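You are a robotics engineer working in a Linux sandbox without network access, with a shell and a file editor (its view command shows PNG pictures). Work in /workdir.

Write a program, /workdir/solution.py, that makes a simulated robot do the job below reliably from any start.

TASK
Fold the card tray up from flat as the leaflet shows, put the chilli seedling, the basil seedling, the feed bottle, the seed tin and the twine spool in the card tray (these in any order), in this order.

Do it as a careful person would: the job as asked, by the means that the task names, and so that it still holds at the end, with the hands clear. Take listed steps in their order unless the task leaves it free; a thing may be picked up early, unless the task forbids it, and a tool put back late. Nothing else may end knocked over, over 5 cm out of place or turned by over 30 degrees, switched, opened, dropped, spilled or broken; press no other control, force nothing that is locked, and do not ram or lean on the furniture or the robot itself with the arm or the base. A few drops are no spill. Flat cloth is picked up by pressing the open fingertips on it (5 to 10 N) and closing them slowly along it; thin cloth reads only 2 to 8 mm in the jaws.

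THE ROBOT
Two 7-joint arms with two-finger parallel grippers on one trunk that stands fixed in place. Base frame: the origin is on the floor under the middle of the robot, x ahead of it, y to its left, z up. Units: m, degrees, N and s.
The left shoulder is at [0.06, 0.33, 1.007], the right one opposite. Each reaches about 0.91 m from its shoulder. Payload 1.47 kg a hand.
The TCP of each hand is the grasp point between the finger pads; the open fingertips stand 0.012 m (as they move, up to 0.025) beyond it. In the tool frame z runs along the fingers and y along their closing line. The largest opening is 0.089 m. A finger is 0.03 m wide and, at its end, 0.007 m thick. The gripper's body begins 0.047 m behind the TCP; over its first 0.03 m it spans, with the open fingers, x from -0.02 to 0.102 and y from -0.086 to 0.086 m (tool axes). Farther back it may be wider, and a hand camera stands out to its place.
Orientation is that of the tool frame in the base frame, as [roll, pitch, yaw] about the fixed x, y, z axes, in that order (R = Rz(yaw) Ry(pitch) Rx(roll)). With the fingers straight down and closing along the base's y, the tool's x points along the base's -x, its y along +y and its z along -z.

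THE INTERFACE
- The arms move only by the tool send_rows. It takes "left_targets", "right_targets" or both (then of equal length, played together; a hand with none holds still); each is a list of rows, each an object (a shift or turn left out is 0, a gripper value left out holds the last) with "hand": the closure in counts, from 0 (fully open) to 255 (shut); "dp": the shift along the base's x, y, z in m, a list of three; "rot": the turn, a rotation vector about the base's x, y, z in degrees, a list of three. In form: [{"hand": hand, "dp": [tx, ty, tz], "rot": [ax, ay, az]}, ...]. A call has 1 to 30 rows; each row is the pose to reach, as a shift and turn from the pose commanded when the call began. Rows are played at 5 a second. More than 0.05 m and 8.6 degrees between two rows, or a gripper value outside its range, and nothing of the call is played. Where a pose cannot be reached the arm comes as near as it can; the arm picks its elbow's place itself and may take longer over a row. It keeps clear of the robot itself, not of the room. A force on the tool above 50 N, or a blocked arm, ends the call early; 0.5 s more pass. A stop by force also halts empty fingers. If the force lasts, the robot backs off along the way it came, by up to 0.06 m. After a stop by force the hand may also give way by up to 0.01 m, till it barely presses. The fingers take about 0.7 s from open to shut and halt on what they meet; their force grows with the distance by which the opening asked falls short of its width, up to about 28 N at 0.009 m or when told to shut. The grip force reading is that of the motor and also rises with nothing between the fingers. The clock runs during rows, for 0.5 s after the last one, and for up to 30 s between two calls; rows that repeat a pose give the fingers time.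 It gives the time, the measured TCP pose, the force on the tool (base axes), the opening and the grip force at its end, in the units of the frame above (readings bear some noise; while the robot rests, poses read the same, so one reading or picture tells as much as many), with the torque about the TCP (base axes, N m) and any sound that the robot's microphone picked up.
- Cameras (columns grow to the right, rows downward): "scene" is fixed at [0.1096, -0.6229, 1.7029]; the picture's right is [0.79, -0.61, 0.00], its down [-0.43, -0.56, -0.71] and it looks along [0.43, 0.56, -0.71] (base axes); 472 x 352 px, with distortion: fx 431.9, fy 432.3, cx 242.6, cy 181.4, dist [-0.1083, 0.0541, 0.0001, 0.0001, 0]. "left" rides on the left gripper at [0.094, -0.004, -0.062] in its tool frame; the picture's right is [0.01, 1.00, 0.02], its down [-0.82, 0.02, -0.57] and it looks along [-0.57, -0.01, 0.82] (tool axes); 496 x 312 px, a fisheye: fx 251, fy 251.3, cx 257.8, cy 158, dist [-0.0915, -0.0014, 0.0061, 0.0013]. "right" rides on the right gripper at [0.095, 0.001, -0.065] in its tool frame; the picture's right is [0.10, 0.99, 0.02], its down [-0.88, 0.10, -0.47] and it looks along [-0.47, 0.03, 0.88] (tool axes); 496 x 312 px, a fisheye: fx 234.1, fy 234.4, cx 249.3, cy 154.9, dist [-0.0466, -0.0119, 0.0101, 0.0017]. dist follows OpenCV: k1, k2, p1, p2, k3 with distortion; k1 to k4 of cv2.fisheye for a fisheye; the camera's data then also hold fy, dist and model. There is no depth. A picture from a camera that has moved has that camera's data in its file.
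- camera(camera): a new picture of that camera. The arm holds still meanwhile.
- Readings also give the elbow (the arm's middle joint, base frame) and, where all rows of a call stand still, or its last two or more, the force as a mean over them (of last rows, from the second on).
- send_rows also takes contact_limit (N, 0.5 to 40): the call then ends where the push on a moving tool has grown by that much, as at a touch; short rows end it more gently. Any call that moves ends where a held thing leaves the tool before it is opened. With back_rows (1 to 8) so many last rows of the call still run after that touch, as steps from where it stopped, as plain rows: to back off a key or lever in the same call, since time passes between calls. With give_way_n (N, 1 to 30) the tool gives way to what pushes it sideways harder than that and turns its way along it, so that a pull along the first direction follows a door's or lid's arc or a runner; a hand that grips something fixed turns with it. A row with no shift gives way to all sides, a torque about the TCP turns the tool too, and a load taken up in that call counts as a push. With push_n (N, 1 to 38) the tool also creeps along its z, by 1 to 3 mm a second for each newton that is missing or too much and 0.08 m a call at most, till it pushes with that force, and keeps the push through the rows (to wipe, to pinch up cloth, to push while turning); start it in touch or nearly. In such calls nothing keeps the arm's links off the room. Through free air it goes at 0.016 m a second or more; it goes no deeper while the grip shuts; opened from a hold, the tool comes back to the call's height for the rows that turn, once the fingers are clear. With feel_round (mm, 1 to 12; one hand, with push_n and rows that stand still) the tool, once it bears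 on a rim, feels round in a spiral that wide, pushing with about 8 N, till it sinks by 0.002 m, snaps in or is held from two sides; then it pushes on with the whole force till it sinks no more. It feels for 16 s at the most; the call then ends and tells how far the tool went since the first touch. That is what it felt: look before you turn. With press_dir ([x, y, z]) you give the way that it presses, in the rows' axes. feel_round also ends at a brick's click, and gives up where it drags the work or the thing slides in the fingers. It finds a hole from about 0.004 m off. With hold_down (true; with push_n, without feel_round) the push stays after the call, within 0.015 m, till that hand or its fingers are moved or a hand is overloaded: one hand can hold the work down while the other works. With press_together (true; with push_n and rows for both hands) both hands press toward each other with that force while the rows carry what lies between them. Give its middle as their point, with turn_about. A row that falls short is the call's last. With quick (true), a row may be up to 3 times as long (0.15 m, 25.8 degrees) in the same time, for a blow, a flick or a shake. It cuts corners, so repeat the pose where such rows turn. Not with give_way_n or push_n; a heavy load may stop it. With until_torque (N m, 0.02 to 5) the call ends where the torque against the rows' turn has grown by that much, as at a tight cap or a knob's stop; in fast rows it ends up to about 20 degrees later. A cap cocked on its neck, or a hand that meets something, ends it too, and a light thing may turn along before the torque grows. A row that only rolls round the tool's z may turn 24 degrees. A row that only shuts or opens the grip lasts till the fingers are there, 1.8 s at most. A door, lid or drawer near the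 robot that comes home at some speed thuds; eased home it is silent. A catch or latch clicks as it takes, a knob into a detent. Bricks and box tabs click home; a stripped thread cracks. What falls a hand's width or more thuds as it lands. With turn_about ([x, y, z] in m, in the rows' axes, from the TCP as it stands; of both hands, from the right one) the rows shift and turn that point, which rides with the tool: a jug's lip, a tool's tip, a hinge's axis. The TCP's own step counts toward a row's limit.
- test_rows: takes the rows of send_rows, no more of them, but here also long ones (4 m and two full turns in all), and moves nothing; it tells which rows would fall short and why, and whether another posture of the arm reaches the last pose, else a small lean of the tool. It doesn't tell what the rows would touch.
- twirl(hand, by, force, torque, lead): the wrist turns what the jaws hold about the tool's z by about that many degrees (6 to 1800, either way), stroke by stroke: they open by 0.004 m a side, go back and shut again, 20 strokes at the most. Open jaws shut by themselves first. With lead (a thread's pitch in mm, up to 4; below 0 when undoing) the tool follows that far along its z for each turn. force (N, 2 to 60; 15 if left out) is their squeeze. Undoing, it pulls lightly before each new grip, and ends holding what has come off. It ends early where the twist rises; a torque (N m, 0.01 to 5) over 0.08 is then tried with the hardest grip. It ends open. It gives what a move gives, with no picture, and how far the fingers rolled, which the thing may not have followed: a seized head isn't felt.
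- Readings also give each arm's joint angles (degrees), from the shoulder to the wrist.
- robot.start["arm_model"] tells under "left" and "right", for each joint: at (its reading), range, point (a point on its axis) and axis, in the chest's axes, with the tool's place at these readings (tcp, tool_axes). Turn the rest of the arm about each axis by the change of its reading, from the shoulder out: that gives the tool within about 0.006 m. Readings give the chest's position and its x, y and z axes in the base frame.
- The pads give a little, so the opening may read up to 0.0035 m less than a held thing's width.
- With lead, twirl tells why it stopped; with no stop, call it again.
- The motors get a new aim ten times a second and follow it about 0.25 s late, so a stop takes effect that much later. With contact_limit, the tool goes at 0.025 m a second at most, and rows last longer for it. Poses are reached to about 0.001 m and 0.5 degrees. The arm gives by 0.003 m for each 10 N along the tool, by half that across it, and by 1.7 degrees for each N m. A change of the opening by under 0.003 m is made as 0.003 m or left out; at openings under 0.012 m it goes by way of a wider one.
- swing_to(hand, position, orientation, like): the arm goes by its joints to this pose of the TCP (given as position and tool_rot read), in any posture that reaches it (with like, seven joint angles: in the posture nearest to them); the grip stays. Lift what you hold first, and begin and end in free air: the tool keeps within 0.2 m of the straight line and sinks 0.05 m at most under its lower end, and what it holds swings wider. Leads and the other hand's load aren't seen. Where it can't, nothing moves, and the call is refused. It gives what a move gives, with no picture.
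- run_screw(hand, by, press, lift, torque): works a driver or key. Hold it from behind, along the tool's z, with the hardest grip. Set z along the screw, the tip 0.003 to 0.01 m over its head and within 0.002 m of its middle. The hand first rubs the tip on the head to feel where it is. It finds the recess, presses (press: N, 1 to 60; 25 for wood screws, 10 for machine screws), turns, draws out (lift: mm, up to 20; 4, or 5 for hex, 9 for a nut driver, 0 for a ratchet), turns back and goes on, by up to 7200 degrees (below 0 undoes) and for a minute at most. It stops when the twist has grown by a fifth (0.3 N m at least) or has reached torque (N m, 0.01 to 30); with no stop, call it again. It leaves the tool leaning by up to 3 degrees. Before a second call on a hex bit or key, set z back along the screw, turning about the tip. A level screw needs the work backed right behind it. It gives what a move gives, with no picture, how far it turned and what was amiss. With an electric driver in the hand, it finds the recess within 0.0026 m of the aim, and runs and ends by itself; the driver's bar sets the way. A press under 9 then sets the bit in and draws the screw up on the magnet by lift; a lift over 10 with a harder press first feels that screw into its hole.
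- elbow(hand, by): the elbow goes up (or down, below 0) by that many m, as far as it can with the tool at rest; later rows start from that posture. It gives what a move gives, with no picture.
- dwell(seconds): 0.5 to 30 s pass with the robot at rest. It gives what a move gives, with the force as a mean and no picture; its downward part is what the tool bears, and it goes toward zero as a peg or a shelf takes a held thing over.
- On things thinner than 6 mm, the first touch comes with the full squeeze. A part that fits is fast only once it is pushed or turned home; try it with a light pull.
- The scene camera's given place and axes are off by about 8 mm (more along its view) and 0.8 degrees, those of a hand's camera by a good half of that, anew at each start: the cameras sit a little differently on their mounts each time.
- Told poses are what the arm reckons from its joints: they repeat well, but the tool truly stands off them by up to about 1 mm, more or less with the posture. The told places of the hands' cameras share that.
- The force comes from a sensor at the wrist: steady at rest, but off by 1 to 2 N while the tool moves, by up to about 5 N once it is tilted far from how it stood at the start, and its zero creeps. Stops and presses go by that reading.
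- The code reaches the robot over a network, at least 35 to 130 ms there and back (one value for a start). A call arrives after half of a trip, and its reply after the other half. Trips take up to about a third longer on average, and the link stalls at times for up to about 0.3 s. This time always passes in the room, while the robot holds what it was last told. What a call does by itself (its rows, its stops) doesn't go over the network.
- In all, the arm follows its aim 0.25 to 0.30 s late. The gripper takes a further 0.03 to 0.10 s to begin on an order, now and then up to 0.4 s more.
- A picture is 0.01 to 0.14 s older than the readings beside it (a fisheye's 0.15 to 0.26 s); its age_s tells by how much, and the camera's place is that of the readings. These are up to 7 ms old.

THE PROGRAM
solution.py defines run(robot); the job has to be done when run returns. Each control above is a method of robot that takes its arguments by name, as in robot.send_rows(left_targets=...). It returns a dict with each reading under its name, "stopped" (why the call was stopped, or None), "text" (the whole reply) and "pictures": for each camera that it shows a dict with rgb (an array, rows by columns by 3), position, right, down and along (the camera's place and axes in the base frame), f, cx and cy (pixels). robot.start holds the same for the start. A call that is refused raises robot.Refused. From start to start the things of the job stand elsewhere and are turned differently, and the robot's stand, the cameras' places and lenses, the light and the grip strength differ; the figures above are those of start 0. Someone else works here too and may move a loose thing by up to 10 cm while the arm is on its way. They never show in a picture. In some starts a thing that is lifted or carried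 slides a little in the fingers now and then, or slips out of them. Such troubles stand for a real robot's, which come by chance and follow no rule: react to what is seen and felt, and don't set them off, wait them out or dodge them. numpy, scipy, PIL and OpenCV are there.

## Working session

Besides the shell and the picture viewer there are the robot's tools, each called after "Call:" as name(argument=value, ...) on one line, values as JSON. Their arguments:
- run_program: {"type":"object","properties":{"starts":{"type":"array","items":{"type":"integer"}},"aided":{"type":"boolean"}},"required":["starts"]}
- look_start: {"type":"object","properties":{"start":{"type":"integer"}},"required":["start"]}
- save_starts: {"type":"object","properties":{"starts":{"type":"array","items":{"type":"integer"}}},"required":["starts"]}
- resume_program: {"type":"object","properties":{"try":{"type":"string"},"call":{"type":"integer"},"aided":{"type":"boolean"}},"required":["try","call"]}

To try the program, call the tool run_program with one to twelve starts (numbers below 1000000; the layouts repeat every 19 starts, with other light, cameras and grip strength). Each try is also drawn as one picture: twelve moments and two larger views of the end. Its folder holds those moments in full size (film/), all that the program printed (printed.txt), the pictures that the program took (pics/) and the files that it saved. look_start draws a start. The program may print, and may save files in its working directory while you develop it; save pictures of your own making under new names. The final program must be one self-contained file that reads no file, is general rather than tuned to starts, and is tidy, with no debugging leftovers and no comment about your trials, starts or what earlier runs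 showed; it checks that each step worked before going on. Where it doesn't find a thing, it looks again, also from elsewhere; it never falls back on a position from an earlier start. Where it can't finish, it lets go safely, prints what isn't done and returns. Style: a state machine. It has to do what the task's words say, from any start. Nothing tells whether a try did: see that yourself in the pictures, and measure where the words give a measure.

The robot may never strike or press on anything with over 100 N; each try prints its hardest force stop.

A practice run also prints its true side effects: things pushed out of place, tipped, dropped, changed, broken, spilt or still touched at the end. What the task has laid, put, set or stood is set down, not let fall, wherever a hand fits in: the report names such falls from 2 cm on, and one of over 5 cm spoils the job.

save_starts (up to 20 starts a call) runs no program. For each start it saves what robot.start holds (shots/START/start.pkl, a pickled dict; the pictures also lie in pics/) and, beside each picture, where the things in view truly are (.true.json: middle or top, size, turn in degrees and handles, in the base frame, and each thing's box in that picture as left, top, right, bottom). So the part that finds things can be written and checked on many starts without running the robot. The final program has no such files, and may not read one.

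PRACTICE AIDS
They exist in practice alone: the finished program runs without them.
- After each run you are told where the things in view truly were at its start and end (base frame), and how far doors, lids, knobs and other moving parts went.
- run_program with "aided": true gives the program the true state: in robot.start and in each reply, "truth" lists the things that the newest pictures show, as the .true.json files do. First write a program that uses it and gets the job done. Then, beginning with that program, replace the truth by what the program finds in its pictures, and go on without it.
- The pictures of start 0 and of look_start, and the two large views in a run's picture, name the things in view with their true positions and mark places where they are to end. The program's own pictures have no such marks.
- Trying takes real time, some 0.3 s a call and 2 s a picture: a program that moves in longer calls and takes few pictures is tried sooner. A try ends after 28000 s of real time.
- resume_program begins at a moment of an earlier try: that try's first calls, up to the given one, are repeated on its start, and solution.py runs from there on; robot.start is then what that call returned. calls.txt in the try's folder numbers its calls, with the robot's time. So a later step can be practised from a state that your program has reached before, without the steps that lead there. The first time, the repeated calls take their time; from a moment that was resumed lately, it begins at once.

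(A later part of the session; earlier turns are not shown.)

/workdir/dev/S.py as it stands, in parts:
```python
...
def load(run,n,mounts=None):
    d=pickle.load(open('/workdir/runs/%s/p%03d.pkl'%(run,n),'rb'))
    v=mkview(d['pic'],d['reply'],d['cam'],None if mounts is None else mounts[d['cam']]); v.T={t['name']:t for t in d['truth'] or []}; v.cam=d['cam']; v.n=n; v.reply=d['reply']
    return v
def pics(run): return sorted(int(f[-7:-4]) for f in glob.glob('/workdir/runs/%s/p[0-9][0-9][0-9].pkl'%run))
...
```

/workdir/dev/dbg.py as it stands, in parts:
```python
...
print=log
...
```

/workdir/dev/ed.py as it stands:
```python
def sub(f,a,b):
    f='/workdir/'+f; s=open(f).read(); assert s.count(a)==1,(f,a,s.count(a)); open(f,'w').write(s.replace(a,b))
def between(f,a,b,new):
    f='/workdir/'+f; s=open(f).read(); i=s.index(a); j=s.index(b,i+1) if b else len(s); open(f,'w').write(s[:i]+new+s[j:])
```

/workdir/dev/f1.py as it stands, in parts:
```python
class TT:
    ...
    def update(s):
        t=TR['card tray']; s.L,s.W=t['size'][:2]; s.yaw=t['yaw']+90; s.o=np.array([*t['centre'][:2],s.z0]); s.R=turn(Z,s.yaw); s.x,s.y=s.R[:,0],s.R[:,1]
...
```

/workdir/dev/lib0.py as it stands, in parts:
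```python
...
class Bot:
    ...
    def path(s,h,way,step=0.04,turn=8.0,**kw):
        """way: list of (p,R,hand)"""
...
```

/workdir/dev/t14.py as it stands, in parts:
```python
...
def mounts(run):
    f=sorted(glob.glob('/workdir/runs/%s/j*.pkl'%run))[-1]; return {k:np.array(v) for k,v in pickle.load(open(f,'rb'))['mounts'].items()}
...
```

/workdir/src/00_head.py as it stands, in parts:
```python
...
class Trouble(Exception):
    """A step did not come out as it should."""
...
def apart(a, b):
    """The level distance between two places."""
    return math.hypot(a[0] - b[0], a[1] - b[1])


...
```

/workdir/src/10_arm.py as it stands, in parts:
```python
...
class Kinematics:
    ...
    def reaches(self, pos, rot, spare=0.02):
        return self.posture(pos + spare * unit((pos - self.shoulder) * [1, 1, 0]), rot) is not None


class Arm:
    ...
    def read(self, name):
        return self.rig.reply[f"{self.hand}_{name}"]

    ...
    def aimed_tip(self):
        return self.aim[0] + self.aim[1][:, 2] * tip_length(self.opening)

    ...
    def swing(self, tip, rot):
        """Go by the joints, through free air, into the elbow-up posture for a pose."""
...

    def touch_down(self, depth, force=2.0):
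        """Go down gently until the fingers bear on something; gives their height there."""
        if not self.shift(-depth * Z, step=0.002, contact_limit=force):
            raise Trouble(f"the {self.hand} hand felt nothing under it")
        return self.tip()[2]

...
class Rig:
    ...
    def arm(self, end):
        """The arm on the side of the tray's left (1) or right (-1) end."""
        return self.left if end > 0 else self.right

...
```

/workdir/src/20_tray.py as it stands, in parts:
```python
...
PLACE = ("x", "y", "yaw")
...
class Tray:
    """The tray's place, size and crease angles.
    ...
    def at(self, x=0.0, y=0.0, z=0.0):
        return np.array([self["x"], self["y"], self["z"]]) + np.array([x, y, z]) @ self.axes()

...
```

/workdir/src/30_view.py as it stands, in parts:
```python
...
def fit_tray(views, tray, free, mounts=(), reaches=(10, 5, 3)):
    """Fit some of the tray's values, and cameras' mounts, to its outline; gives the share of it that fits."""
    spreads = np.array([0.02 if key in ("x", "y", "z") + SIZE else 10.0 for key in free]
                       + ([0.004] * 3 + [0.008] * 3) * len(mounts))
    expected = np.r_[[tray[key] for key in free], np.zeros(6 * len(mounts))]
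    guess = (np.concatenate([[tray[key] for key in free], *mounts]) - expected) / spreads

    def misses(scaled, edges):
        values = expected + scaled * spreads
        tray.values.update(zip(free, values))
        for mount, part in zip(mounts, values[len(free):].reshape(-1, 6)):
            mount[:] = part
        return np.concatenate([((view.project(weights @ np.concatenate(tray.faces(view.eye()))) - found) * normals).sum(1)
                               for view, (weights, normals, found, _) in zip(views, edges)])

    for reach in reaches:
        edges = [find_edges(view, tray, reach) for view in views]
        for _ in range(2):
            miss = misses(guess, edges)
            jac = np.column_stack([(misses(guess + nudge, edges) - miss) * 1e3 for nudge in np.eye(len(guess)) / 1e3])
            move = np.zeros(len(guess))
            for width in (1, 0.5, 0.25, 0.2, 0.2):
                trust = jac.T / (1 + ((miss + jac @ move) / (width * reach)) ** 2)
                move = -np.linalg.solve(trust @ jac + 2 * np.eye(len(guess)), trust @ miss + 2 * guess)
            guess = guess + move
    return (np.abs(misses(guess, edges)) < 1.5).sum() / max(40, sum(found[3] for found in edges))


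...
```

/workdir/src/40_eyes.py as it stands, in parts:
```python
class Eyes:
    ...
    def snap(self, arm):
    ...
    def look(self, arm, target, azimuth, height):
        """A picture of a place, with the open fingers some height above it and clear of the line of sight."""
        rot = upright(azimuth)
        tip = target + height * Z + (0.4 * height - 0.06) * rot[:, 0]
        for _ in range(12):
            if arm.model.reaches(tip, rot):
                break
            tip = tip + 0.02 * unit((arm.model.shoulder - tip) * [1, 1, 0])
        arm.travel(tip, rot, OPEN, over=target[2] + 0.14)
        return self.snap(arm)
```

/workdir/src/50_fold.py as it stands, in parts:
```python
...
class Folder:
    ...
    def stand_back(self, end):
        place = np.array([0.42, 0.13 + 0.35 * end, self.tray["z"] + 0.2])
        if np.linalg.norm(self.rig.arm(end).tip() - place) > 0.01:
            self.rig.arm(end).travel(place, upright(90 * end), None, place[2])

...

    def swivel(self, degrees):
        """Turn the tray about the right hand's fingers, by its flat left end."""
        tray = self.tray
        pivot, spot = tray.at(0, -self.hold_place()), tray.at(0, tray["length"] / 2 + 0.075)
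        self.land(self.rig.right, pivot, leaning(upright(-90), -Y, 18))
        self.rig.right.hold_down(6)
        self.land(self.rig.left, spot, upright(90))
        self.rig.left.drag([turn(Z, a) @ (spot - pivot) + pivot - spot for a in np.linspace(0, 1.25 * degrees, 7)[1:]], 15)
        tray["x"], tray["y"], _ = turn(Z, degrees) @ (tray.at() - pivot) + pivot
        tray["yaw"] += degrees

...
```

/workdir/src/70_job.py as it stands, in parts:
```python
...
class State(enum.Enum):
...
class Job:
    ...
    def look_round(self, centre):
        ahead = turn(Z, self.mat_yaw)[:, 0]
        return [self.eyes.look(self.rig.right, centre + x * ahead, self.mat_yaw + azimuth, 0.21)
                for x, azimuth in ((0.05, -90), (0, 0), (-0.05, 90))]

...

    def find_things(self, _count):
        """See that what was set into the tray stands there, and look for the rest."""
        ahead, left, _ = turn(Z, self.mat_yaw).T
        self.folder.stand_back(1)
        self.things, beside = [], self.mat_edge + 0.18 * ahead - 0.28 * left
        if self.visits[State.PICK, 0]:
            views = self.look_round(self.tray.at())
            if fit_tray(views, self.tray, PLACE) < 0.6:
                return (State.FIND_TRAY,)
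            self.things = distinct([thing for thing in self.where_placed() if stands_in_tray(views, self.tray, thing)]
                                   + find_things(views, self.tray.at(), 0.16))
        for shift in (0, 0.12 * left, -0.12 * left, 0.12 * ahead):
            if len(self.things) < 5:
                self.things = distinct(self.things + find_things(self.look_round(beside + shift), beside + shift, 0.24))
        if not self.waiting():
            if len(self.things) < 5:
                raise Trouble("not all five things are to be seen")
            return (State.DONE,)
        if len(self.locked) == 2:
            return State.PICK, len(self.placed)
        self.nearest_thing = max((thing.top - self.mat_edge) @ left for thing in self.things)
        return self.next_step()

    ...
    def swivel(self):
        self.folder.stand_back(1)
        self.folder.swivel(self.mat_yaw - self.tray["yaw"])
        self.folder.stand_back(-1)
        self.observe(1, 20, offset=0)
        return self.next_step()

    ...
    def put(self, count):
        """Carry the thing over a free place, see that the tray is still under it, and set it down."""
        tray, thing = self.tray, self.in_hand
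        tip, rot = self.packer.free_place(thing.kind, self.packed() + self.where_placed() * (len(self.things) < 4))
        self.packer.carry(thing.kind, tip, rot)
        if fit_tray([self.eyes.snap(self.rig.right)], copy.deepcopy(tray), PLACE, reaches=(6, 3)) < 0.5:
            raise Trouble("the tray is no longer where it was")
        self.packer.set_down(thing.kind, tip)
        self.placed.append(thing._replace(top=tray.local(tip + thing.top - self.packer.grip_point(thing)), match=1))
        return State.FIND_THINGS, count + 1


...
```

```bash
cd /workdir/dev && python3 - <<'E'
from ed import *
sub('src/10_arm.py','''    def touch_down(self''','''    def unwind(self):
        """Going round and round lets the elbow wander, which costs accuracy and reach. This brings it back."""
        if abs(self.read("joint angles")[2]) > 25:
            with contextlib.suppress(Trouble, self.rig.robot.Refused):
                self.swing(self.aimed_tip(), self.aim[1])

    def touch_down(self''')
sub('src/40_eyes.py','''over=target[2] + 0.14)
''','''over=target[2] + 0.14)
        arm.unwind()
''')
sub('src/30_view.py','''< 1.5).sum() / max(40''','''< reaches[-1] / 2).sum() / max(40''')
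sub('src/50_fold.py','''    def swivel(self, degrees):
        """Turn the tray about the right hand's fingers, by its flat left end."""''','''    def swivel(self, degrees, beyond):
        """Turn the tray about the right hand's fingers, by its flat left end some way beyond the floor."""''')
sub('src/50_fold.py','''tray["length"] / 2 + 0.075)''','''tray["length"] / 2 + beyond)''')
sub('src/70_job.py','''self.mat_yaw - self.tray["yaw"])
        self.folder.stand_back(-1)''','''self.mat_yaw - self.tray["yaw"], 0.075 if self.visits[State.SWIVEL,] % 3 else 0.03)
        self.folder.stand_back(-1)''')
sub('src/70_job.py','''        self.things, beside = [], self.mat_edge + 0.18 * ahead - 0.28 * left
        if self.visits[State.PICK, 0]:
            views = self.look_round(self.tray.at())
            if fit_tray(views, self.tray, PLACE) < 0.6:
                return (State.FIND_TRAY,)
''','''        beside = self.mat_edge + 0.18 * ahead - 0.28 * left
        if not self.visits[State.PICK, 0]:
            self.things = []
        else:
            views = self.look_round(self.tray.at())
            if fit_tray(views, self.tray, PLACE, reaches=(10, 6)) < 0.7 and self.visits[State.FIND_THINGS, count] % 2:
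                return (State.FIND_TRAY,)
''')
sub('src/70_job.py','def find_things(self, _count)','def find_things(self, count)')
E
cd .. && python3 - <<'E'
import sys; sys.path.insert(0,'dev')
from t14 import *
for d in sorted(glob.glob('runs/061_start*')):
    run=d[5:]
    if not pics(run): continue
    M=mounts(run); out=[]
    for f in sorted(glob.glob(d+'/j*.pkl')):
        s=pickle.load(open(f,'rb')); n=int(f[-7:-4])
        if s['step'][0]!='put': continue
        p=[k for k in pics(run) if k>n]
        if not p: continue
        v=load(run,p[0],M)
        if v.cam!='right': continue
        r=[]
        for dx,dy in((0,0),(0.02,0),(0,0.02),(0,-0.04)):
            t=Tray(0); t.values.update(s['tray']); t['x'],t['y'],_=t.at(dx,dy); a=t.at()
            sh=fit_tray([v],t,PLACE,reaches=(8,)); r.append('%.2f/%.0f'%(sh,apart(a,t.at())*1e3))
        out.append(' '.join(r))
    print(run[9:],' | '.join(out))
E
```

```text
247017 0.95/1 0.31/30 0.58/6 0.44/11 | 0.82/1 0.14/8 0.55/14 0.47/6 | 0.97/2 0.18/65 0.28/12 0.19/6 | 0.69/1 0.44/8 0.19/4 0.28/10 | 0.72/46 0.00/0 0.74/44 0.35/46
304004 0.97/1 0.30/5 0.53/8 0.40/14 | 0.94/2 0.49/27 0.38/11 0.30/8 | 0.90/1 0.27/8 0.45/14 0.46/6 | 0.87/1 0.46/11 0.33/17 0.35/27 | 0.84/1 0.33/5 0.54/50 0.31/26
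380000 0.95/2 0.37/4 0.61/3 0.42/15 | 1.00/2 0.46/0 0.46/17 0.56/10 | 0.94/1 0.66/13 0.37/37 0.21/38 | 0.95/1 0.63/10 0.27/28 0.35/5 | 0.74/58 0.00/0 0.75/58 0.37/53
399001 0.96/1 0.37/9 0.51/7 0.39/9 | 0.95/1 0.61/41 0.33/4 0.26/0 | 0.80/0 0.24/7 0.43/12 0.42/5 | 0.80/0 0.46/21 0.31/6 0.31/1 | 0.85/1 0.37/6 0.43/23 0.38/12
418002 0.95/2 0.31/7 0.50/8 0.36/14 | 0.75/1 0.11/1 0.48/18 0.47/5 | 0.96/2 0.61/38 0.37/53 0.32/6 | 0.63/1 0.28/4 0.31/29 0.30/15 | 0.85/1 0.36/6 0.55/51 0.36/37
437005 0.96/1 0.33/21 0.56/7 0.46/15 | 0.95/0 0.61/31 0.37/21 0.28/3 | 0.95/1 0.61/3 0.37/22 0.29/13 | 0.95/0 0.25/12 0.52/16 0.58/6 | 0.95/1 0.63/1 0.33/1 0.36/3 | 0.81/1 0.27/5 0.69/37 0.33/21
456006 0.98/1 0.28/8 0.66/5 0.48/18 | 0.95/2 0.65/34 0.38/5 0.29/3 | 0.94/2 0.25/8 0.58/18 0.49/6 | 0.66/4 0.32/22 0.36/3 0.36/22
475007 0.93/0 0.35/27 0.49/7 0.35/15 | 0.94/2 0.61/3 0.43/2 0.31/8 | 0.75/0 0.12/2 0.41/14 0.49/6 | 0.68/0 0.29/8 0.35/2 0.42/4 | 0.99/1 0.39/7 0.70/37 0.38/45
494010 0.94/0 0.29/22 0.57/8 0.42/8 | 0.95/2 0.65/2 0.38/32 0.36/6 | 0.90/1 0.27/5 0.51/19 0.44/3 | 0.85/2 0.54/20 0.33/14 0.40/43 | 0.78/1 0.06/2 0.74/48 0.38/34
513011 0.95/0 0.38/6 0.61/4 0.46/6 | 0.88/2 0.33/4 0.47/17 0.51/12 | 0.95/2 0.58/1 0.41/7 0.33/2 | 0.85/1 0.45/25 0.36/32 0.55/26 | 0.78/1 0.20/3 0.69/44 0.44/30
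```

```bash
cd /workdir/dev && python3 - <<'E'
from ed import *
sub('src/70_job.py','''        if fit_tray([self.eyes.snap(self.rig.right)], copy.deepcopy(tray), PLACE, reaches=(6, 3)) < 0.5:
            raise Trouble("the tray is no longer where it was")
''','''        if self.visits[State.PUT, count] % 2:  # every other try comes straight from a full view of the tray
            seen = copy.deepcopy(tray)
            if fit_tray([self.eyes.snap(self.rig.right)], seen, PLACE, reaches=(8,)) < 0.67 or apart(seen.at(), tray.at()) > 0.006:
                return (State.FIND_TRAY,)
''')
E
cd .. && dev/mk dev/j.py
```

```text
(no output)
```

Call:
run_program(starts=[532017,551006,570012,589013,608014,627015,646016,665018,684003,703008,722009,741002])

```text
start 532017: the program ran to its end; ended at 1208 s after 625 calls; force stops 0; side effects: none; picture: runs/062_start532017/film.png
truly, at the start (base frame, m): card tray middle [0.577, 0.19, 0.738], turned -74.0 degrees; chilli seedling middle [0.51, -0.128, 0.783], turned -158.0 degrees; card tray inside top [0.581, 0.192, 0.74], turned -74.0 degrees; basil seedling middle [0.564, -0.199, 0.783], turned 11.0 degrees; feed bottle middle [0.688, -0.088, 0.781], turned -15.0 degrees; seed tin middle [0.588, -0.118, 0.765], turned 14.0 degrees; twine spool middle [0.647, -0.173, 0.767], turned 157.0 degrees; card tray front wall middle [0.48, 0.163, 0.738], turned to 0.0 degrees (shut 90.0, open 0.0); card tray left front ear middle [0.441, 0.305, 0.738], turned to 0.0 degrees (shut 90.0, open 0.0); card tray left outer wall middle [0.537, 0.33, 0.738], turned to 0.0 degrees (shut 90.0, open 0.0); card tray left wall top middle [0.528, 0.36, 0.738], turned to 0.0 degrees (shut 90.0, open 0.0);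 card tray back wall middle [0.673, 0.218, 0.738], turned to 0.0 degrees (shut 90.0, open 0.0); card tray left inner wall middle [0.52, 0.388, 0.738], turned to 0.0 degrees (shut 90.0, open 0.0); card tray left back ear middle [0.631, 0.359, 0.738], turned to 0.0 degrees (shut 90.0, open 0.0); card tray right outer wall middle [0.617, 0.05, 0.738], turned to 0.0 degrees (shut 90.0, open 0.0); card tray right front ear middle [0.522, 0.021, 0.738], turned to 0.0 degrees (shut 90.0, open 0.0)
truly, at the end (base frame, m): card tray middle [0.481, 0.07, 0.738], turned -77.0 degrees; chilli seedling middle [0.428, 0.117, 0.778], turned -146.0 degrees; card tray inside top [0.485, 0.071, 0.74], turned -77.0 degrees; basil seedling middle [0.506, 0.136, 0.778], turned 38.0 degrees; feed bottle middle [0.481, 0.072, 0.777], turned 89.0 degrees; seed tin middle [0.532, 0.023, 0.761], turned -13.0 degrees; twine spool middle [0.455, 0.004, 0.763], turned 170.0 degrees; card tray right wall top middle [0.507, -0.042, 0.792], turned to 88.8 degrees (shut 90.0, open 0.0); card tray right outer wall middle [0.507, -0.046, 0.765], turned to 89.5 degrees (shut 90.0, open 0.0); card tray right inner wall middle [0.506, -0.039, 0.766], turned to 90.4 degrees (shut 90.0, open 0.0); parts board middle [0.604, -0.147, 0.74], turned -80.0 degrees; card tray front wall middle [0.409, 0.053, 0.765], turned to 89.4 degrees (shut 90.0, open 0.0); card tray left wall top middle [0.454, 0.182, 0.792], turned to 86.7 degrees (shut 90.0, open 0.0); card tray left outer wall middle [0.454, 0.186, 0.765], turned to 89.5 degrees (shut 90.0, open 0.0); card tray left back ear middle [0.494, 0.192, 0.764], turned to 89.6 degrees (shut 90.0, open 0.0); card tray left inner wall middle [0.455, 0.179,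 0.766], turned to 92.6 degrees (shut 90.0, open 0.0)
truly, parts that move: card tray front wall turns from 90 (shut) to 0 (open) degrees: 0 at the start, 0 to 159.8 on the way, 89.4 at the end; card tray left front ear turns from 90 (shut) to 0 (open) degrees: 0 at the start, -74.8 to 172 on the way, 89.6 at the end; card tray left outer wall turns from 90 (shut) to 0 (open) degrees: 0 at the start, 0 to 89.9 on the way, 89.5 at the end; card tray left wall top turns from 90 (shut) to 0 (open) degrees: 0 at the start, 0 to 98.6 on the way, 86.7 at the end; card tray back wall turns from 90 (shut) to 0 (open) degrees: 0 at the start, 0 to 159 on the way, 89.4 at the end; card tray left inner wall turns from 90 (shut) to 0 (open) degrees: 0 at the start, -4.3 to 109.7 on the way, 92.6 at the end; card tray left back ear turns from 90 (shut) to 0 (open) degrees: 0 at the start, -72 to 172 on the way, 89.6 at the end; card tray right outer wall turns from 90 (shut) to 0 (open) degrees: 0 at the start, 0 to 90.1 on the way, 89.5 at the end

start 551006: the program ran to its end; ended at 1253 s after 657 calls; force stops 0; side effects: none; picture: runs/062_start551006/film.png
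truly, at the start (base frame, m): card tray middle [0.51, 0.192, 0.739], turned -52.0 degrees; chilli seedling middle [0.461, -0.132, 0.783], turned -114.0 degrees; card tray inside top [0.513, 0.194, 0.741], turned -52.0 degrees; basil seedling middle [0.499, -0.217, 0.783], turned -3.0 degrees; feed bottle middle [0.634, -0.125, 0.786], turned 82.0 degrees; seed tin middle [0.552, -0.135, 0.766], turned -23.0 degrees; twine spool middle [0.603, -0.198, 0.769], turned -117.0 degrees; parts board middle [0.543, -0.174, 0.742], turned -86.0 degrees; card tray right front ear middle [0.524, 0.02, 0.739], turned to 0.0 degrees (shut 90.0, open 0.0); card tray left front ear middle [0.347, 0.247, 0.739], turned to 0.0 degrees (shut 90.0, open 0.0); card tray left outer wall middle [0.421, 0.306, 0.739], turned to 0.0 degrees (shut 90.0, open 0.0); card tray front wall middle [0.434, 0.133, 0.739], turned to 0.0 degrees (shut 90.0, open 0.0); card tray left wall top middle [0.401, 0.331, 0.739], turned to 0.0 degrees (shut 90.0, open 0.0); card tray left inner wall middle [0.383, 0.355, 0.739], turned to 0.0 degrees (shut 90.0, open 0.0); card tray right inner wall middle [0.637, 0.029, 0.739], turned to 0.0 degrees (shut 90.0, open 0.0); card tray right wall top middle [0.619, 0.053, 0.739], turned to 0.0 degrees (shut 90.0, open 0.0)
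truly, at the end (base frame, m): card tray middle [0.431, 0.061, 0.739], turned -76.0 degrees; chilli seedling middle [0.381, 0.108, 0.779], turned -100.0 degrees; card tray inside top [0.435, 0.062, 0.741], turned -76.0 degrees; basil seedling middle [0.45, 0.126, 0.779], turned 27.0 degrees; feed bottle middle [0.429, 0.065, 0.781], turned -174.0 degrees; seed tin middle [0.48, 0.015, 0.761], turned -43.0 degrees; twine spool middle [0.409, -0.003, 0.765], turned -113.0 degrees; card tray right wall top middle [0.459, -0.05, 0.795], turned to 89.5 degrees (shut 90.0, open 0.0); parts board middle [0.543, -0.174, 0.742], turned -86.0 degrees; card tray right outer wall middle [0.459, -0.053, 0.767], turned to 89.5 degrees (shut 90.0, open 0.0); card tray right inner wall middle [0.458, -0.046, 0.768], turned to 89.8 degrees (shut 90.0, open 0.0); card tray front wall middle [0.364, 0.045, 0.767], turned to 89.4 degrees (shut 90.0, open 0.0); card tray left wall top middle [0.403, 0.172, 0.795], turned to 88.3 degrees (shut 90.0, open 0.0); card tray left outer wall middle [0.402, 0.176, 0.767], turned to 89.5 degrees (shut 90.0, open 0.0); card tray back wall middle [0.497, 0.078, 0.767], turned to 89.4 degrees (shut 90.0, open 0.0); card tray left inner wall middle [0.404, 0.169, 0.768], turned to 91.0 degrees (shut 90.0, open 0.0)
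truly, parts that move: card tray right front ear turns from 90 (shut) to 0 (open) degrees: 0 at the start, -74.7 to 172 on the way, 89.6 at the end; card tray left front ear turns from 90 (shut) to 0 (open) degrees: 0 at the start, -74.7 to 172 on the way, 89.6 at the end; card tray left outer wall turns from 90 (shut) to 0 (open) degrees: 0 at the start, 0 to 89.9 on the way, 89.5 at the end; card tray front wall turns from 90 (shut) to 0 (open) degrees: 0 at the start, 0 to 159.9 on the way, 89.4 at the end; card tray left wall top turns from 90 (shut) to 0 (open) degrees: 0 at the start, -0.1 to 98.1 on the way, 88.3 at the end; card tray left inner wall turns from 90 (shut) to 0 (open) degrees: 0 at the start, -4.1 to 109.4 on the way, 91 at the end; card tray right inner wall turns from 90 (shut) to 0 (open) degrees: 0 at the start, -4.6 to 109.8 on the way, 89.8 at the end; card tray right wall top turns from 90 (shut) to 0 (open) degrees: 0 at the start, 0 to 98.2 on the way, 89.5 at the end

start 570012: the program ran to its end; ended at 1195 s after 636 calls; force stops 0; side effects: order feed is still touched; picture: runs/062_start570012/film.png
truly, at the start (base frame, m): card tray middle [0.4, 0.183, 0.737], turned -86.0 degrees; chilli seedling middle [0.399, -0.122, 0.781], turned -23.0 degrees; card tray inside top [0.404, 0.183, 0.738], turned -86.0 degrees; basil seedling middle [0.451, -0.193, 0.781], turned -72.0 degrees; feed bottle middle [0.555, -0.071, 0.784], turned 19.0 degrees; seed tin middle [0.484, -0.112, 0.763], turned 102.0 degrees; twine spool middle [0.531, -0.174, 0.767], turned 93.0 degrees; card tray left back ear middle [0.481, 0.332, 0.737], turned to 0.0 degrees (shut 90.0, open 0.0); card tray left outer wall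 middle [0.391, 0.329, 0.737], turned to 0.0 degrees (shut 90.0, open 0.0); card tray back wall middle [0.491, 0.189, 0.737], turned to 0.0 degrees (shut 90.0, open 0.0); parts board middle [0.487, -0.138, 0.74], turned -77.0 degrees; card tray left wall top middle [0.389, 0.359, 0.737], turned to 0.0 degrees (shut 90.0, open 0.0); card tray left inner wall middle [0.387, 0.389, 0.737], turned to 0.0 degrees (shut 90.0, open 0.0); card tray left front ear middle [0.301, 0.321, 0.737], turned to 0.0 degrees (shut 90.0, open 0.0); card tray front wall middle [0.309, 0.177, 0.737], turned to 0.0 degrees (shut 90.0, open 0.0); card tray right inner wall middle [0.413, -0.022, 0.737], turned to 0.0 degrees (shut 90.0, open 0.0)
truly, at the end (base frame, m): card tray middle [0.436, 0.112, 0.737], turned -87.0 degrees; chilli seedling middle [0.464, 0.171, 0.776], turned -21.0 degrees; card tray inside top [0.44, 0.112, 0.738], turned -87.0 degrees; basil seedling middle [0.402, 0.169, 0.776], turned -69.0 degrees; feed bottle middle [0.427, -0.034, 0.95], turned -172.0 degrees; seed tin middle [0.47, 0.056, 0.758], turned 76.0 degrees; twine spool middle [0.407, 0.052, 0.761], turned 86.0 degrees; card tray right wall top middle [0.442, -0.004, 0.791], turned to 88.8 degrees (shut 90.0, open 0.0); card tray right outer wall middle [0.442, -0.007, 0.764], turned to 89.5 degrees (shut 90.0, open 0.0); card tray right inner wall middle [0.442, 0.0, 0.765], turned to 90.4 degrees (shut 90.0, open 0.0); parts board middle [0.487, -0.138, 0.74], turned -77.0 degrees; card tray front wall middle [0.372, 0.108, 0.764], turned to 89.4 degrees (shut 90.0, open 0.0); card tray back wall middle [0.501, 0.115, 0.764], turned to 89.4 degrees (shut 90.0, open 0.0); card tray left wall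 top middle [0.43, 0.227, 0.791], turned to 88.8 degrees (shut 90.0, open 0.0); card tray left outer wall middle [0.43, 0.23, 0.764], turned to 89.5 degrees (shut 90.0, open 0.0); card tray left inner wall middle [0.431, 0.223, 0.765], turned to 90.4 degrees (shut 90.0, open 0.0)
truly, parts that move: card tray left back ear turns from 90 (shut) to 0 (open) degrees: 0 at the start, -71.8 to 172 on the way, 89.6 at the end; card tray left outer wall turns from 90 (shut) to 0 (open) degrees: 0 at the start, 0 to 89.9 on the way, 89.5 at the end; card tray back wall turns from 90 (shut) to 0 (open) degrees: 0 at the start, 0 to 158.9 on the way, 89.4 at the end; card tray left wall top turns from 90 (shut) to 0 (open) degrees: 0 at the start, 0 to 98.5 on the way, 88.8 at the end; card tray left inner wall turns from 90 (shut) to 0 (open) degrees: 0 at the start, -3.9 to 108 on the way, 90.4 at the end; card tray left front ear turns from 90 (shut) to 0 (open) degrees: 0 at the start, -74.7 to 172 on the way, 89.6 at the end; card tray front wall turns from 90 (shut) to 0 (open) degrees: 0 at the start, 0 to 159.8 on the way, 89.4 at the end; card tray right inner wall turns from 90 (shut) to 0 (open) degrees: 0 at the start, -4 to 109.5 on the way, 90.4 at the end

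start 589013: the program ran to its end; ended at 1303 s after 700 calls; force stops 0; side effects: none; picture: runs/062_start589013/film.png
truly, at the start (base frame, m): card tray middle [0.363, 0.24, 0.74], turned -113.0 degrees; chilli seedling middle [0.363, -0.068, 0.783], turned 40.0 degrees; card tray inside top [0.367, 0.238, 0.742], turned -113.0 degrees; basil seedling middle [0.4, -0.149, 0.783], turned 53.0 degrees; feed bottle middle [0.537, -0.066, 0.785], turned -114.0 degrees; seed tin middle [0.442, -0.083, 0.767], turned 41.0 degrees; twine spool middle [0.495, -0.152, 0.77], turned -29.0 degrees; parts board middle [0.448, -0.109, 0.743], turned -88.0 degrees; card tray back wall middle [0.454, 0.202, 0.74], turned to 0.0 degrees (shut 90.0, open 0.0); card tray front wall middle [0.273, 0.277, 0.74], turned to 0.0 degrees (shut 90.0, open 0.0); card tray left outer wall middle [0.418, 0.372, 0.74], turned to 0.0 degrees (shut 90.0, open 0.0); card tray left back ear middle [0.507, 0.334, 0.74], turned to 0.0 degrees (shut 90.0, open 0.0); card tray left wall top middle [0.43, 0.401, 0.74], turned to 0.0 degrees (shut 90.0, open 0.0); card tray right outer wall middle [0.309, 0.108, 0.74], turned to 0.0 degrees (shut 90.0, open 0.0); card tray left front ear middle [0.328, 0.408, 0.74], turned to 0.0 degrees (shut 90.0, open 0.0); card tray right back ear middle [0.398, 0.071, 0.74], turned to 0.0 degrees (shut 90.0, open 0.0)
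truly, at the end (base frame, m): card tray middle [0.42, 0.13, 0.74], turned -88.0 degrees; chilli seedling middle [0.381, 0.184, 0.778], turned 41.0 degrees; card tray inside top [0.424, 0.13, 0.742], turned -88.0 degrees; basil seedling middle [0.454, 0.187, 0.778], turned 147.0 degrees; feed bottle middle [0.42, 0.133, 0.78], turned -22.0 degrees; seed tin middle [0.385, 0.074, 0.762], turned 43.0 degrees; twine spool middle [0.46, 0.078, 0.765], turned -28.0 degrees; parts board middle [0.448, -0.109, 0.743], turned -88.0 degrees; card tray left wall top middle [0.415, 0.241, 0.796], turned to 88.2 degrees (shut 90.0, open 0.0); card tray right wall top middle [0.424, 0.018, 0.796], turned to 88.2 degrees (shut 90.0, open 0.0); card tray left outer wall middle [0.415, 0.244, 0.768], turned to 89.5 degrees (shut 90.0, open 0.0); card tray right outer wall middle [0.424, 0.015, 0.768], turned to 89.5 degrees (shut 90.0, open 0.0); card tray left inner wall middle [0.415, 0.237, 0.769], turned to 91.0 degrees (shut 90.0, open 0.0); card tray right inner wall middle [0.424, 0.022, 0.769], turned to 91.1 degrees (shut 90.0, open 0.0); seed cloth middle [0.644, -0.302, 0.763], its own corners [[0.544, -0.289, 0.753], [0.62, -0.312, 0.74], [0.738, -0.313, 0.74], [0.634, -0.262, 0.777]], 14% lying open; card tray back wall middle [0.49, 0.132, 0.768], turned to 89.4 degrees (shut 90.0, open 0.0)
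truly, parts that move: card tray back wall turns from 90 (shut) to 0 (open) degrees: 0 at the start, 0 to 159.5 on the way, 89.4 at the end; card tray front wall turns from 90 (shut) to 0 (open) degrees: 0 at the start, 0 to 160.5 on the way, 89.4 at the end; card tray left outer wall turns from 90 (shut) to 0 (open) degrees: 0 at the start, 0 to 89.8 on the way, 89.5 at the end; card tray left back ear turns from 90 (shut) to 0 (open) degrees: 0 at the start, -73.6 to 172 on the way, 89.6 at the end; card tray left wall top turns from 90 (shut) to 0 (open) degrees: 0 at the start, -0.1 to 98.4 on the way, 88.2 at the end; card tray right outer wall turns from 90 (shut) to 0 (open) degrees: 0 at the start, 0 to 90.5 on the way, 89.5 at the end; card tray left front ear turns from 90 (shut) to 0 (open) degrees: 0 at the start, -76.9 to 172 on the way, 89.6 at the end; card tray right back ear turns from 90 (shut) to 0 (open) degrees: 0 at the start, -73.6 to 168.7 on the way, 89.6 at the end

start 608014: the program ran to its end; ended at 1223 s after 654 calls; force stops 0; side effects: none; picture: runs/062_start608014/film.png
truly, at the start (base frame, m): card tray middle [0.404, 0.235, 0.74], turned -103.0 degrees; chilli seedling middle [0.385, -0.088, 0.787], turned -43.0 degrees; card tray inside top [0.408, 0.234, 0.742], turned -103.0 degrees; basil seedling middle [0.441, -0.162, 0.787], turned -120.0 degrees; feed bottle middle [0.536, -0.095, 0.786], turned 169.0 degrees; seed tin middle [0.472, -0.077, 0.767], turned -9.0 degrees; twine spool middle [0.522, -0.168, 0.77], turned -56.0 degrees; parts board middle [0.467, -0.125, 0.743], turned -91.0 degrees; card tray back wall middle [0.493, 0.215, 0.74], turned to 0.0 degrees (shut 90.0, open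 0.0); card tray right inner wall middle [0.361, 0.04, 0.74], turned to 0.0 degrees (shut 90.0, open 0.0); card tray front wall middle [0.316, 0.255, 0.74], turned to 0.0 degrees (shut 90.0, open 0.0); card tray right outer wall middle [0.374, 0.097, 0.74], turned to 0.0 degrees (shut 90.0, open 0.0); card tray right back ear middle [0.461, 0.08, 0.74], turned to 0.0 degrees (shut 90.0, open 0.0); card tray right wall top middle [0.367, 0.068, 0.74], turned to 0.0 degrees (shut 90.0, open 0.0); card tray right front ear middle [0.287, 0.118, 0.74], turned to 0.0 degrees (shut 90.0, open 0.0); card tray left outer wall middle [0.435, 0.373, 0.74], turned to 0.0 degrees (shut 90.0, open 0.0)
truly, at the end (base frame, m): card tray middle [0.436, 0.118, 0.74], turned -93.0 degrees; chilli seedling middle [0.469, 0.171, 0.782], turned -56.0 degrees; card tray inside top [0.44, 0.118, 0.742], turned -93.0 degrees; basil seedling middle [0.408, 0.175, 0.782], turned -113.0 degrees; feed bottle middle [0.436, 0.123, 0.781], turned -104.0 degrees; seed tin middle [0.464, 0.063, 0.762], turned -41.0 degrees; twine spool middle [0.401, 0.066, 0.765], turned -82.0 degrees; parts board middle [0.467, -0.125, 0.743], turned -91.0 degrees; card tray right wall top middle [0.43, 0.007, 0.794], turned to 88.7 degrees (shut 90.0, open 0.0); card tray right outer wall middle [0.43, 0.004, 0.767], turned to 89.5 degrees (shut 90.0, open 0.0); card tray right inner wall middle [0.43, 0.011, 0.768], turned to 90.5 degrees (shut 90.0, open 0.0); card tray left wall top middle [0.442, 0.229, 0.794], turned to 89.0 degrees (shut 90.0, open 0.0); card tray left outer wall middle [0.443, 0.232, 0.767], turned to 89.5 degrees (shut 90.0, open 0.0); seed cloth middle [0.636, -0.338, 0.763], its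 own corners [[0.537, -0.318, 0.753], [0.611, -0.347, 0.74], [0.728, -0.356, 0.74], [0.629, -0.298, 0.777]], 14% lying open; card tray left inner wall middle [0.442, 0.225, 0.768], turned to 90.2 degrees (shut 90.0, open 0.0); card tray back wall middle [0.5, 0.114, 0.767], turned to 89.4 degrees (shut 90.0, open 0.0)
truly, parts that move: card tray back wall turns from 90 (shut) to 0 (open) degrees: 0 at the start, 0 to 159.3 on the way, 89.4 at the end; card tray right inner wall turns from 90 (shut) to 0 (open) degrees: 0 at the start, -5.2 to 109.3 on the way, 90.5 at the end; card tray front wall turns from 90 (shut) to 0 (open) degrees: 0 at the start, 0 to 159.9 on the way, 89.4 at the end; card tray right outer wall turns from 90 (shut) to 0 (open) degrees: 0 at the start, 0 to 90.5 on the way, 89.5 at the end; card tray right back ear turns from 90 (shut) to 0 (open) degrees: 0 at the start, -73.6 to 169.1 on the way, 89.6 at the end; card tray right wall top turns from 90 (shut) to 0 (open) degrees: 0 at the start, 0 to 99.7 on the way, 88.7 at the end; card tray right front ear turns from 90 (shut) to 0 (open) degrees: 0 at the start, -75.6 to 171.9 on the way, 89.6 at the end; card tray left outer wall turns from 90 (shut) to 0 (open) degrees: 0 at the start, 0 to 89.9 on the way, 89.5 at the end

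start 627015: the program ran to its end; ended at 1264 s after 661 calls; force stops 0; side effects: none; picture: runs/062_start627015/film.png
truly, at the start (base frame, m): card tray middle [0.555, 0.192, 0.74], turned -114.0 degrees; chilli seedling middle [0.434, -0.116, 0.782], turned 19.0 degrees; card tray inside top [0.559, 0.19, 0.741], turned -114.0 degrees; basil seedling middle [0.478, -0.186, 0.782], turned -71.0 degrees; feed bottle middle [0.568, -0.1, 0.783], turned 58.0 degrees; seed tin middle [0.515, -0.099, 0.766], turned -48.0 degrees; twine spool middle [0.539, -0.162, 0.769], turned -153.0 degrees; parts board middle [0.501, -0.139, 0.742], turned -86.0 degrees; card tray right front ear middle [0.412, 0.112, 0.74], turned to 0.0 degrees (shut 90.0, open 0.0); card tray front wall middle [0.464, 0.232, 0.74], turned to 0.0 degrees (shut 90.0, open 0.0); card tray right inner wall middle [0.477, 0.018, 0.74], turned to 0.0 degrees (shut 90.0, open 0.0); card tray right outer wall middle [0.502, 0.073, 0.74], turned to 0.0 degrees (shut 90.0, open 0.0); card tray right wall top middle [0.489, 0.045, 0.74], turned to 0.0 degrees (shut 90.0, open 0.0); card tray right back ear middle [0.591, 0.032, 0.74], turned to 0.0 degrees (shut 90.0, open 0.0); card tray back wall middle [0.646, 0.151, 0.74], turned to 0.0 degrees (shut 90.0, open 0.0); card tray left front ear middle [0.518, 0.351, 0.74], turned to 0.0 degrees (shut 90.0, open 0.0)
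truly, at the end (base frame, m): card tray middle [0.491, 0.122, 0.74], turned -107.0 degrees; chilli seedling middle [0.541, 0.156, 0.777], turned 17.0 degrees; card tray inside top [0.496, 0.12, 0.741], turned -107.0 degrees; basil seedling middle [0.468, 0.178, 0.777], turned -88.0 degrees; feed bottle middle [0.492, 0.124, 0.778], turned 130.0 degrees; seed tin middle [0.515, 0.065, 0.761], turned -95.0 degrees; twine spool middle [0.441, 0.088, 0.764], turned 171.0 degrees; parts board middle [0.501, -0.139, 0.742], turned -86.0 degrees; card tray right wall top middle [0.463, 0.027, 0.794], turned to 87.1 degrees (shut 90.0, open 0.0); card tray right outer wall middle [0.462, 0.024, 0.767], turned to 89.5 degrees (shut 90.0, open 0.0); card tray right inner wall middle [0.464, 0.03, 0.768], turned to 92.1 degrees (shut 90.0, open 0.0); card tray left wall top middle [0.52, 0.217, 0.794], turned to 88.5 degrees (shut 90.0, open 0.0); card tray left outer wall middle [0.521, 0.22, 0.767], turned to 89.5 degrees (shut 90.0, open 0.0); seed cloth middle [0.63, -0.407, 0.762], its own corners [[0.539, -0.362, 0.752], [0.603, -0.409, 0.739], [0.715, -0.448, 0.739], [0.633, -0.366, 0.776]], 14% lying open; card tray left inner wall middle [0.519, 0.213, 0.767], turned to 90.7 degrees (shut 90.0, open 0.0); card tray front wall middle [0.422, 0.143, 0.767], turned to 89.4 degrees (shut 90.0, open 0.0)
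truly, parts that move: card tray right front ear turns from 90 (shut) to 0 (open) degrees: 0 at the start, -74.2 to 170.1 on the way, 89.6 at the end; card tray front wall turns from 90 (shut) to 0 (open) degrees: 0 at the start, 0 to 159.6 on the way, 89.4 at the end; card tray right inner wall turns from 90 (shut) to 0 (open) degrees: 0 at the start, -2.5 to 108.9 on the way, 92.1 at the end; card tray right outer wall turns from 90 (shut) to 0 (open) degrees: 0 at the start, 0 to 90.4 on the way, 89.5 at the end; card tray right wall top turns from 90 (shut) to 0 (open) degrees: 0 at the start, 0 to 98.7 on the way, 87.1 at the end; card tray right back ear turns from 90 (shut) to 0 (open) degrees: 0 at the start, -73.3 to 163.3 on the way, 89.6 at the end; card tray back wall turns from 90 (shut) to 0 (open) degrees: 0 at the start, 0 to 159.4 on the way, 89.4 at the end; card tray left front ear turns from 90 (shut) to 0 (open) degrees: 0 at the start, -74.2 to 172 on the way, 89.6 at the end

start 646016: the program ran to its end; ended at 1278 s after 668 calls; force stops 0; side effects: none; picture: runs/062_start646016/film.png
truly, at the start (base frame, m): card tray middle [0.466, 0.203, 0.731], turned -103.0 degrees; chilli seedling middle [0.361, -0.097, 0.773], turned -74.0 degrees; card tray inside top [0.47, 0.202, 0.733], turned -103.0 degrees; basil seedling middle [0.378, -0.192, 0.773], turned -31.0 degrees; feed bottle middle [0.517, -0.126, 0.775], turned -171.0 degrees; seed tin middle [0.433, -0.112, 0.757], turned -39.0 degrees; twine spool middle [0.466, -0.192, 0.762], turned 137.0 degrees; seed cloth middle [0.603, -0.394, 0.754], its own corners [[0.508, -0.359, 0.744], [0.577, -0.399, 0.731], [0.692, -0.426, 0.731], [0.602, -0.353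, 0.768]], 14% lying open; parts board middle [0.432, -0.151, 0.734], turned -98.0 degrees; card tray front wall middle [0.376, 0.224, 0.731], turned to 0.0 degrees (shut 90.0, open 0.0); card tray right front ear middle [0.348, 0.102, 0.731], turned to 0.0 degrees (shut 90.0, open 0.0); card tray right outer wall middle [0.437, 0.079, 0.731], turned to 0.0 degrees (shut 90.0, open 0.0); card tray left front ear middle [0.406, 0.345, 0.731], turned to 0.0 degrees (shut 90.0, open 0.0); card tray left outer wall middle [0.495, 0.327, 0.731], turned to 0.0 degrees (shut 90.0, open 0.0); card tray back wall middle [0.557, 0.181, 0.731], turned to 0.0 degrees (shut 90.0, open 0.0); card tray right wall top middle [0.43, 0.048, 0.731], turned to 0.0 degrees (shut 90.0, open 0.0)
truly, at the end (base frame, m): card tray middle [0.433, 0.088, 0.731], turned -104.0 degrees; chilli seedling middle [0.476, 0.126, 0.768], turned -56.0 degrees; card tray inside top [0.437, 0.087, 0.733], turned -104.0 degrees; basil seedling middle [0.413, 0.143, 0.768], turned -46.0 degrees; feed bottle middle [0.435, 0.09, 0.77], turned -95.0 degrees; seed tin middle [0.452, 0.036, 0.752], turned -63.0 degrees; twine spool middle [0.391, 0.051, 0.757], turned 123.0 degrees; parts board middle [0.432, -0.151, 0.734], turned -98.0 degrees; card tray right wall top middle [0.41, -0.005, 0.787], turned to 88.2 degrees (shut 90.0, open 0.0); card tray right outer wall middle [0.409, -0.008, 0.76], turned to 89.5 degrees (shut 90.0, open 0.0); card tray right inner wall middle [0.411, -0.001, 0.76], turned to 91.0 degrees (shut 90.0, open 0.0); seed cloth middle [0.603, -0.394, 0.754], its own corners [[0.508, -0.359, 0.744], [0.577, -0.399, 0.731], [0.692, -0.426, 0.731], [0.602, -0.353, 0.768]], 14%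 lying open; card tray left wall top middle [0.457, 0.182, 0.787], turned to 90.5 degrees (shut 90.0, open 0.0); card tray left outer wall middle [0.458, 0.185, 0.76], turned to 89.5 degrees (shut 90.0, open 0.0); card tray left inner wall middle [0.456, 0.178, 0.76], turned to 88.8 degrees (shut 90.0, open 0.0); card tray back wall middle [0.497, 0.072, 0.759], turned to 89.4 degrees (shut 90.0, open 0.0)
truly, parts that move: card tray front wall turns from 90 (shut) to 0 (open) degrees: 0 at the start, 0 to 160.2 on the way, 89.4 at the end; card tray right front ear turns from 90 (shut) to 0 (open) degrees: 0 at the start, -76 to 169.8 on the way, 89.6 at the end; card tray right outer wall turns from 90 (shut) to 0 (open) degrees: 0 at the start, 0 to 90.5 on the way, 89.5 at the end; card tray left front ear turns from 90 (shut) to 0 (open) degrees: 0 at the start, -76 to 172 on the way, 89.6 at the end; card tray left outer wall turns from 90 (shut) to 0 (open) degrees: 0 at the start, 0 to 90.5 on the way, 89.5 at the end; card tray back wall turns from 90 (shut) to 0 (open) degrees: 0 at the start, 0 to 159.2 on the way, 89.4 at the end; card tray right wall top turns from 90 (shut) to 0 (open) degrees: 0 at the start, 0 to 100 on the way, 88.2 at the end; card tray left wall top turns from 90 (shut) to 0 (open) degrees: 0 at the start, 0 to 99.4 on the way, 90.5 at the end

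start 665018: the program ran to its end; ended at 1292 s after 686 calls; force stops 0; side effects: none; picture: runs/062_start665018/film.png
truly, at the start (base frame, m): card tray middle [0.557, 0.212, 0.732], turned -55.0 degrees; chilli seedling middle [0.516, -0.129, 0.775], turned -10.0 degrees; card tray inside top [0.561, 0.215, 0.734], turned -55.0 degrees; basil seedling middle [0.559, -0.211, 0.775], turned 115.0 degrees; feed bottle middle [0.67, -0.111, 0.776], turned 142.0 degrees; seed tin middle [0.597, -0.107, 0.76], turned -67.0 degrees; twine spool middle [0.648, -0.189, 0.763], turned 0.0 degrees; card tray left outer wall middle [0.479, 0.322, 0.732], turned to 0.0 degrees (shut 90.0, open 0.0); card tray left front ear middle [0.403, 0.265, 0.732], turned to 0.0 degrees (shut 90.0, open 0.0); card tray left wall top middle [0.46, 0.348, 0.732], turned to 0.0 degrees (shut 90.0, open 0.0); card tray left inner wall middle [0.442, 0.374, 0.732], turned to 0.0 degrees (shut 90.0, open 0.0); card tray front wall middle [0.479, 0.156, 0.732], turned to 0.0 degrees (shut 90.0, open 0.0); card tray left back ear middle [0.558, 0.375, 0.732], turned to 0.0 degrees (shut 90.0, open 0.0); parts board middle [0.588, -0.152, 0.735], turned -80.0 degrees; card tray back wall middle [0.636, 0.268, 0.732], turned to 0.0 degrees (shut 90.0, open 0.0); card tray right front ear middle [0.557, 0.049, 0.732], turned to 0.0 degrees (shut 90.0, open 0.0)
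truly, at the end (base frame, m): card tray middle [0.48, 0.076, 0.732], turned -81.0 degrees; chilli seedling middle [0.507, 0.128, 0.77], turned -107.0 degrees; card tray inside top [0.484, 0.076, 0.734], turned -81.0 degrees; basil seedling middle [0.439, 0.117, 0.77], turned 125.0 degrees; feed bottle middle [0.481, 0.078, 0.77], turned -119.0 degrees; seed tin middle [0.521, 0.036, 0.755], turned -104.0 degrees; twine spool middle [0.453, 0.025, 0.758], turned -10.0 degrees; card tray right wall top middle [0.496, -0.026, 0.79], turned to 88.6 degrees (shut 90.0, open 0.0); card tray right outer wall middle [0.497, -0.029, 0.761], turned to 89.5 degrees (shut 90.0, open 0.0); parts board middle [0.588, -0.152, 0.735], turned -80.0 degrees; card tray right inner wall middle [0.496, -0.022, 0.761], turned to 90.7 degrees (shut 90.0, open 0.0); card tray front wall middle [0.413, 0.065, 0.761], turned to 89.4 degrees (shut 90.0, open 0.0); card tray left wall top middle [0.464, 0.178, 0.79], turned to 89.6 degrees (shut 90.0, open 0.0); card tray left outer wall middle [0.463, 0.181, 0.761], turned to 89.5 degrees (shut 90.0, open 0.0); card tray left inner wall middle [0.464, 0.174, 0.761], turned to 89.7 degrees (shut 90.0, open 0.0); card tray back wall middle [0.547, 0.087, 0.761], turned to 89.4 degrees (shut 90.0, open 0.0)
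truly, parts that move: card tray left outer wall turns from 90 (shut) to 0 (open) degrees: 0 at the start, 0 to 90.5 on the way, 89.5 at the end; card tray left front ear turns from 90 (shut) to 0 (open) degrees: 0 at the start, -76.6 to 172 on the way, 89.6 at the end; card tray left wall top turns from 90 (shut) to 0 (open) degrees: 0 at the start, 0 to 99.2 on the way, 89.6 at the end; card tray left inner wall turns from 90 (shut) to 0 (open) degrees: 0 at the start, -4 to 109.3 on the way, 89.7 at the end; card tray front wall turns from 90 (shut) to 0 (open) degrees: 0 at the start, 0 to 160.4 on the way, 89.4 at the end; card tray left back ear turns from 90 (shut) to 0 (open) degrees: 0 at the start, -72.2 to 172 on the way, 89.6 at the end; card tray back wall turns from 90 (shut) to 0 (open) degrees: 0 at the start, 0 to 159 on the way, 89.4 at the end; card tray right front ear turns from 90 (shut) to 0 (open) degrees: 0 at the start, -76.6 to 170.9 on the way, 89.6 at the end

start 684003: the program ran to its end; ended at 1814 s after 886 calls; force stops 0; side effects: none; picture: runs/062_start684003/film.png
truly, at the start (base frame, m): card tray middle [0.437, 0.192, 0.748], turned -134.0 degrees; chilli seedling middle [0.375, -0.056, 0.795], turned -22.0 degrees; card tray inside top [0.44, 0.189, 0.749], turned -134.0 degrees; basil seedling middle [0.385, -0.135, 0.795], turned -145.0 degrees; feed bottle middle [0.53, -0.12, 0.793], turned -110.0 degrees; seed tin middle [0.439, -0.091, 0.776], turned -68.0 degrees; twine spool middle [0.454, -0.157, 0.78], turned 176.0 degrees; card tray left front ear middle [0.467, 0.354, 0.748], turned to 0.0 degrees (shut 90.0, open 0.0); card tray left outer wall middle [0.533, 0.291, 0.748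], turned to 0.0 degrees (shut 90.0, open 0.0); card tray front wall middle [0.371, 0.256, 0.748], turned to 0.0 degrees (shut 90.0, open 0.0); card tray left wall top middle [0.554, 0.312, 0.748], turned to 0.0 degrees (shut 90.0, open 0.0); card tray left inner wall middle [0.574, 0.333, 0.748], turned to 0.0 degrees (shut 90.0, open 0.0); parts board middle [0.431, -0.117, 0.75], turned -108.0 degrees; card tray left back ear middle [0.598, 0.227, 0.748], turned to 0.0 degrees (shut 90.0, open 0.0); card tray back wall middle [0.503, 0.128, 0.748], turned to 0.0 degrees (shut 90.0, open 0.0); card tray right front ear middle [0.276, 0.156, 0.748], turned to 0.0 degrees (shut 90.0, open 0.0)
truly, at the end (base frame, m): card tray middle [0.435, 0.138, 0.748], turned -95.0 degrees; chilli seedling middle [0.406, 0.191, 0.79], turned -27.0 degrees; card tray inside top [0.439, 0.138, 0.749], turned -95.0 degrees; basil seedling middle [0.473, 0.186, 0.79], turned 169.0 degrees; feed bottle middle [0.355, -0.225, 0.764], turned 101.0 degrees; seed tin middle [0.397, 0.09, 0.771], turned -54.0 degrees; twine spool middle [0.464, 0.084, 0.775], turned 170.0 degrees; parts board middle [0.431, -0.117, 0.75], turned -108.0 degrees; card tray left wall top middle [0.444, 0.246, 0.801], turned to 89.6 degrees (shut 90.0, open 0.0); card tray left outer wall middle [0.445, 0.25, 0.775], turned to 89.5 degrees (shut 90.0, open 0.0); card tray right wall top middle [0.426, 0.03, 0.801], turned to 88.9 degrees (shut 90.0, open 0.0); card tray left inner wall middle [0.444, 0.243, 0.775], turned to 89.6 degrees (shut 90.0, open 0.0); card tray right outer wall middle [0.426, 0.027, 0.775], turned to 89.5 degrees (shut 90.0, open 0.0); seed cloth middle [0.634, -0.351, 0.771],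 its own corners [[0.535, -0.33, 0.76], [0.609, -0.359, 0.747], [0.727, -0.37, 0.747], [0.627, -0.311, 0.785]], 14% lying open; card tray right inner wall middle [0.426, 0.034, 0.775], turned to 90.3 degrees (shut 90.0, open 0.0); card tray front wall middle [0.369, 0.144, 0.775], turned to 89.4 degrees (shut 90.0, open 0.0)
truly, parts that move: card tray left front ear turns from 90 (shut) to 0 (open) degrees: 0 at the start, -74.9 to 172 on the way, 89.6 at the end; card tray left outer wall turns from 90 (shut) to 0 (open) degrees: 0 at the start, 0 to 90 on the way, 89.5 at the end; card tray front wall turns from 90 (shut) to 0 (open) degrees: 0 at the start, 0 to 159.7 on the way, 89.4 at the end; card tray left wall top turns from 90 (shut) to 0 (open) degrees: 0 at the start, -0.1 to 98.5 on the way, 89.6 at the end; card tray left inner wall turns from 90 (shut) to 0 (open) degrees: 0 at the start, -5.1 to 109.5 on the way, 89.6 at the end; card tray left back ear turns from 90 (shut) to 0 (open) degrees: 0 at the start, -72.8 to 172 on the way, 89.6 at the end; card tray back wall turns from 90 (shut) to 0 (open) degrees: 0 at the start, 0 to 159 on the way, 89.4 at the end; card tray right front ear turns from 90 (shut) to 0 (open) degrees: 0 at the start, -74.9 to 170.8 on the way, 89.6 at the end

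start 703008: the program ran to its end; ended at 1251 s after 650 calls; force stops 1, the hardest at 50 N; side effects: none; picture: runs/062_start703008/film.png
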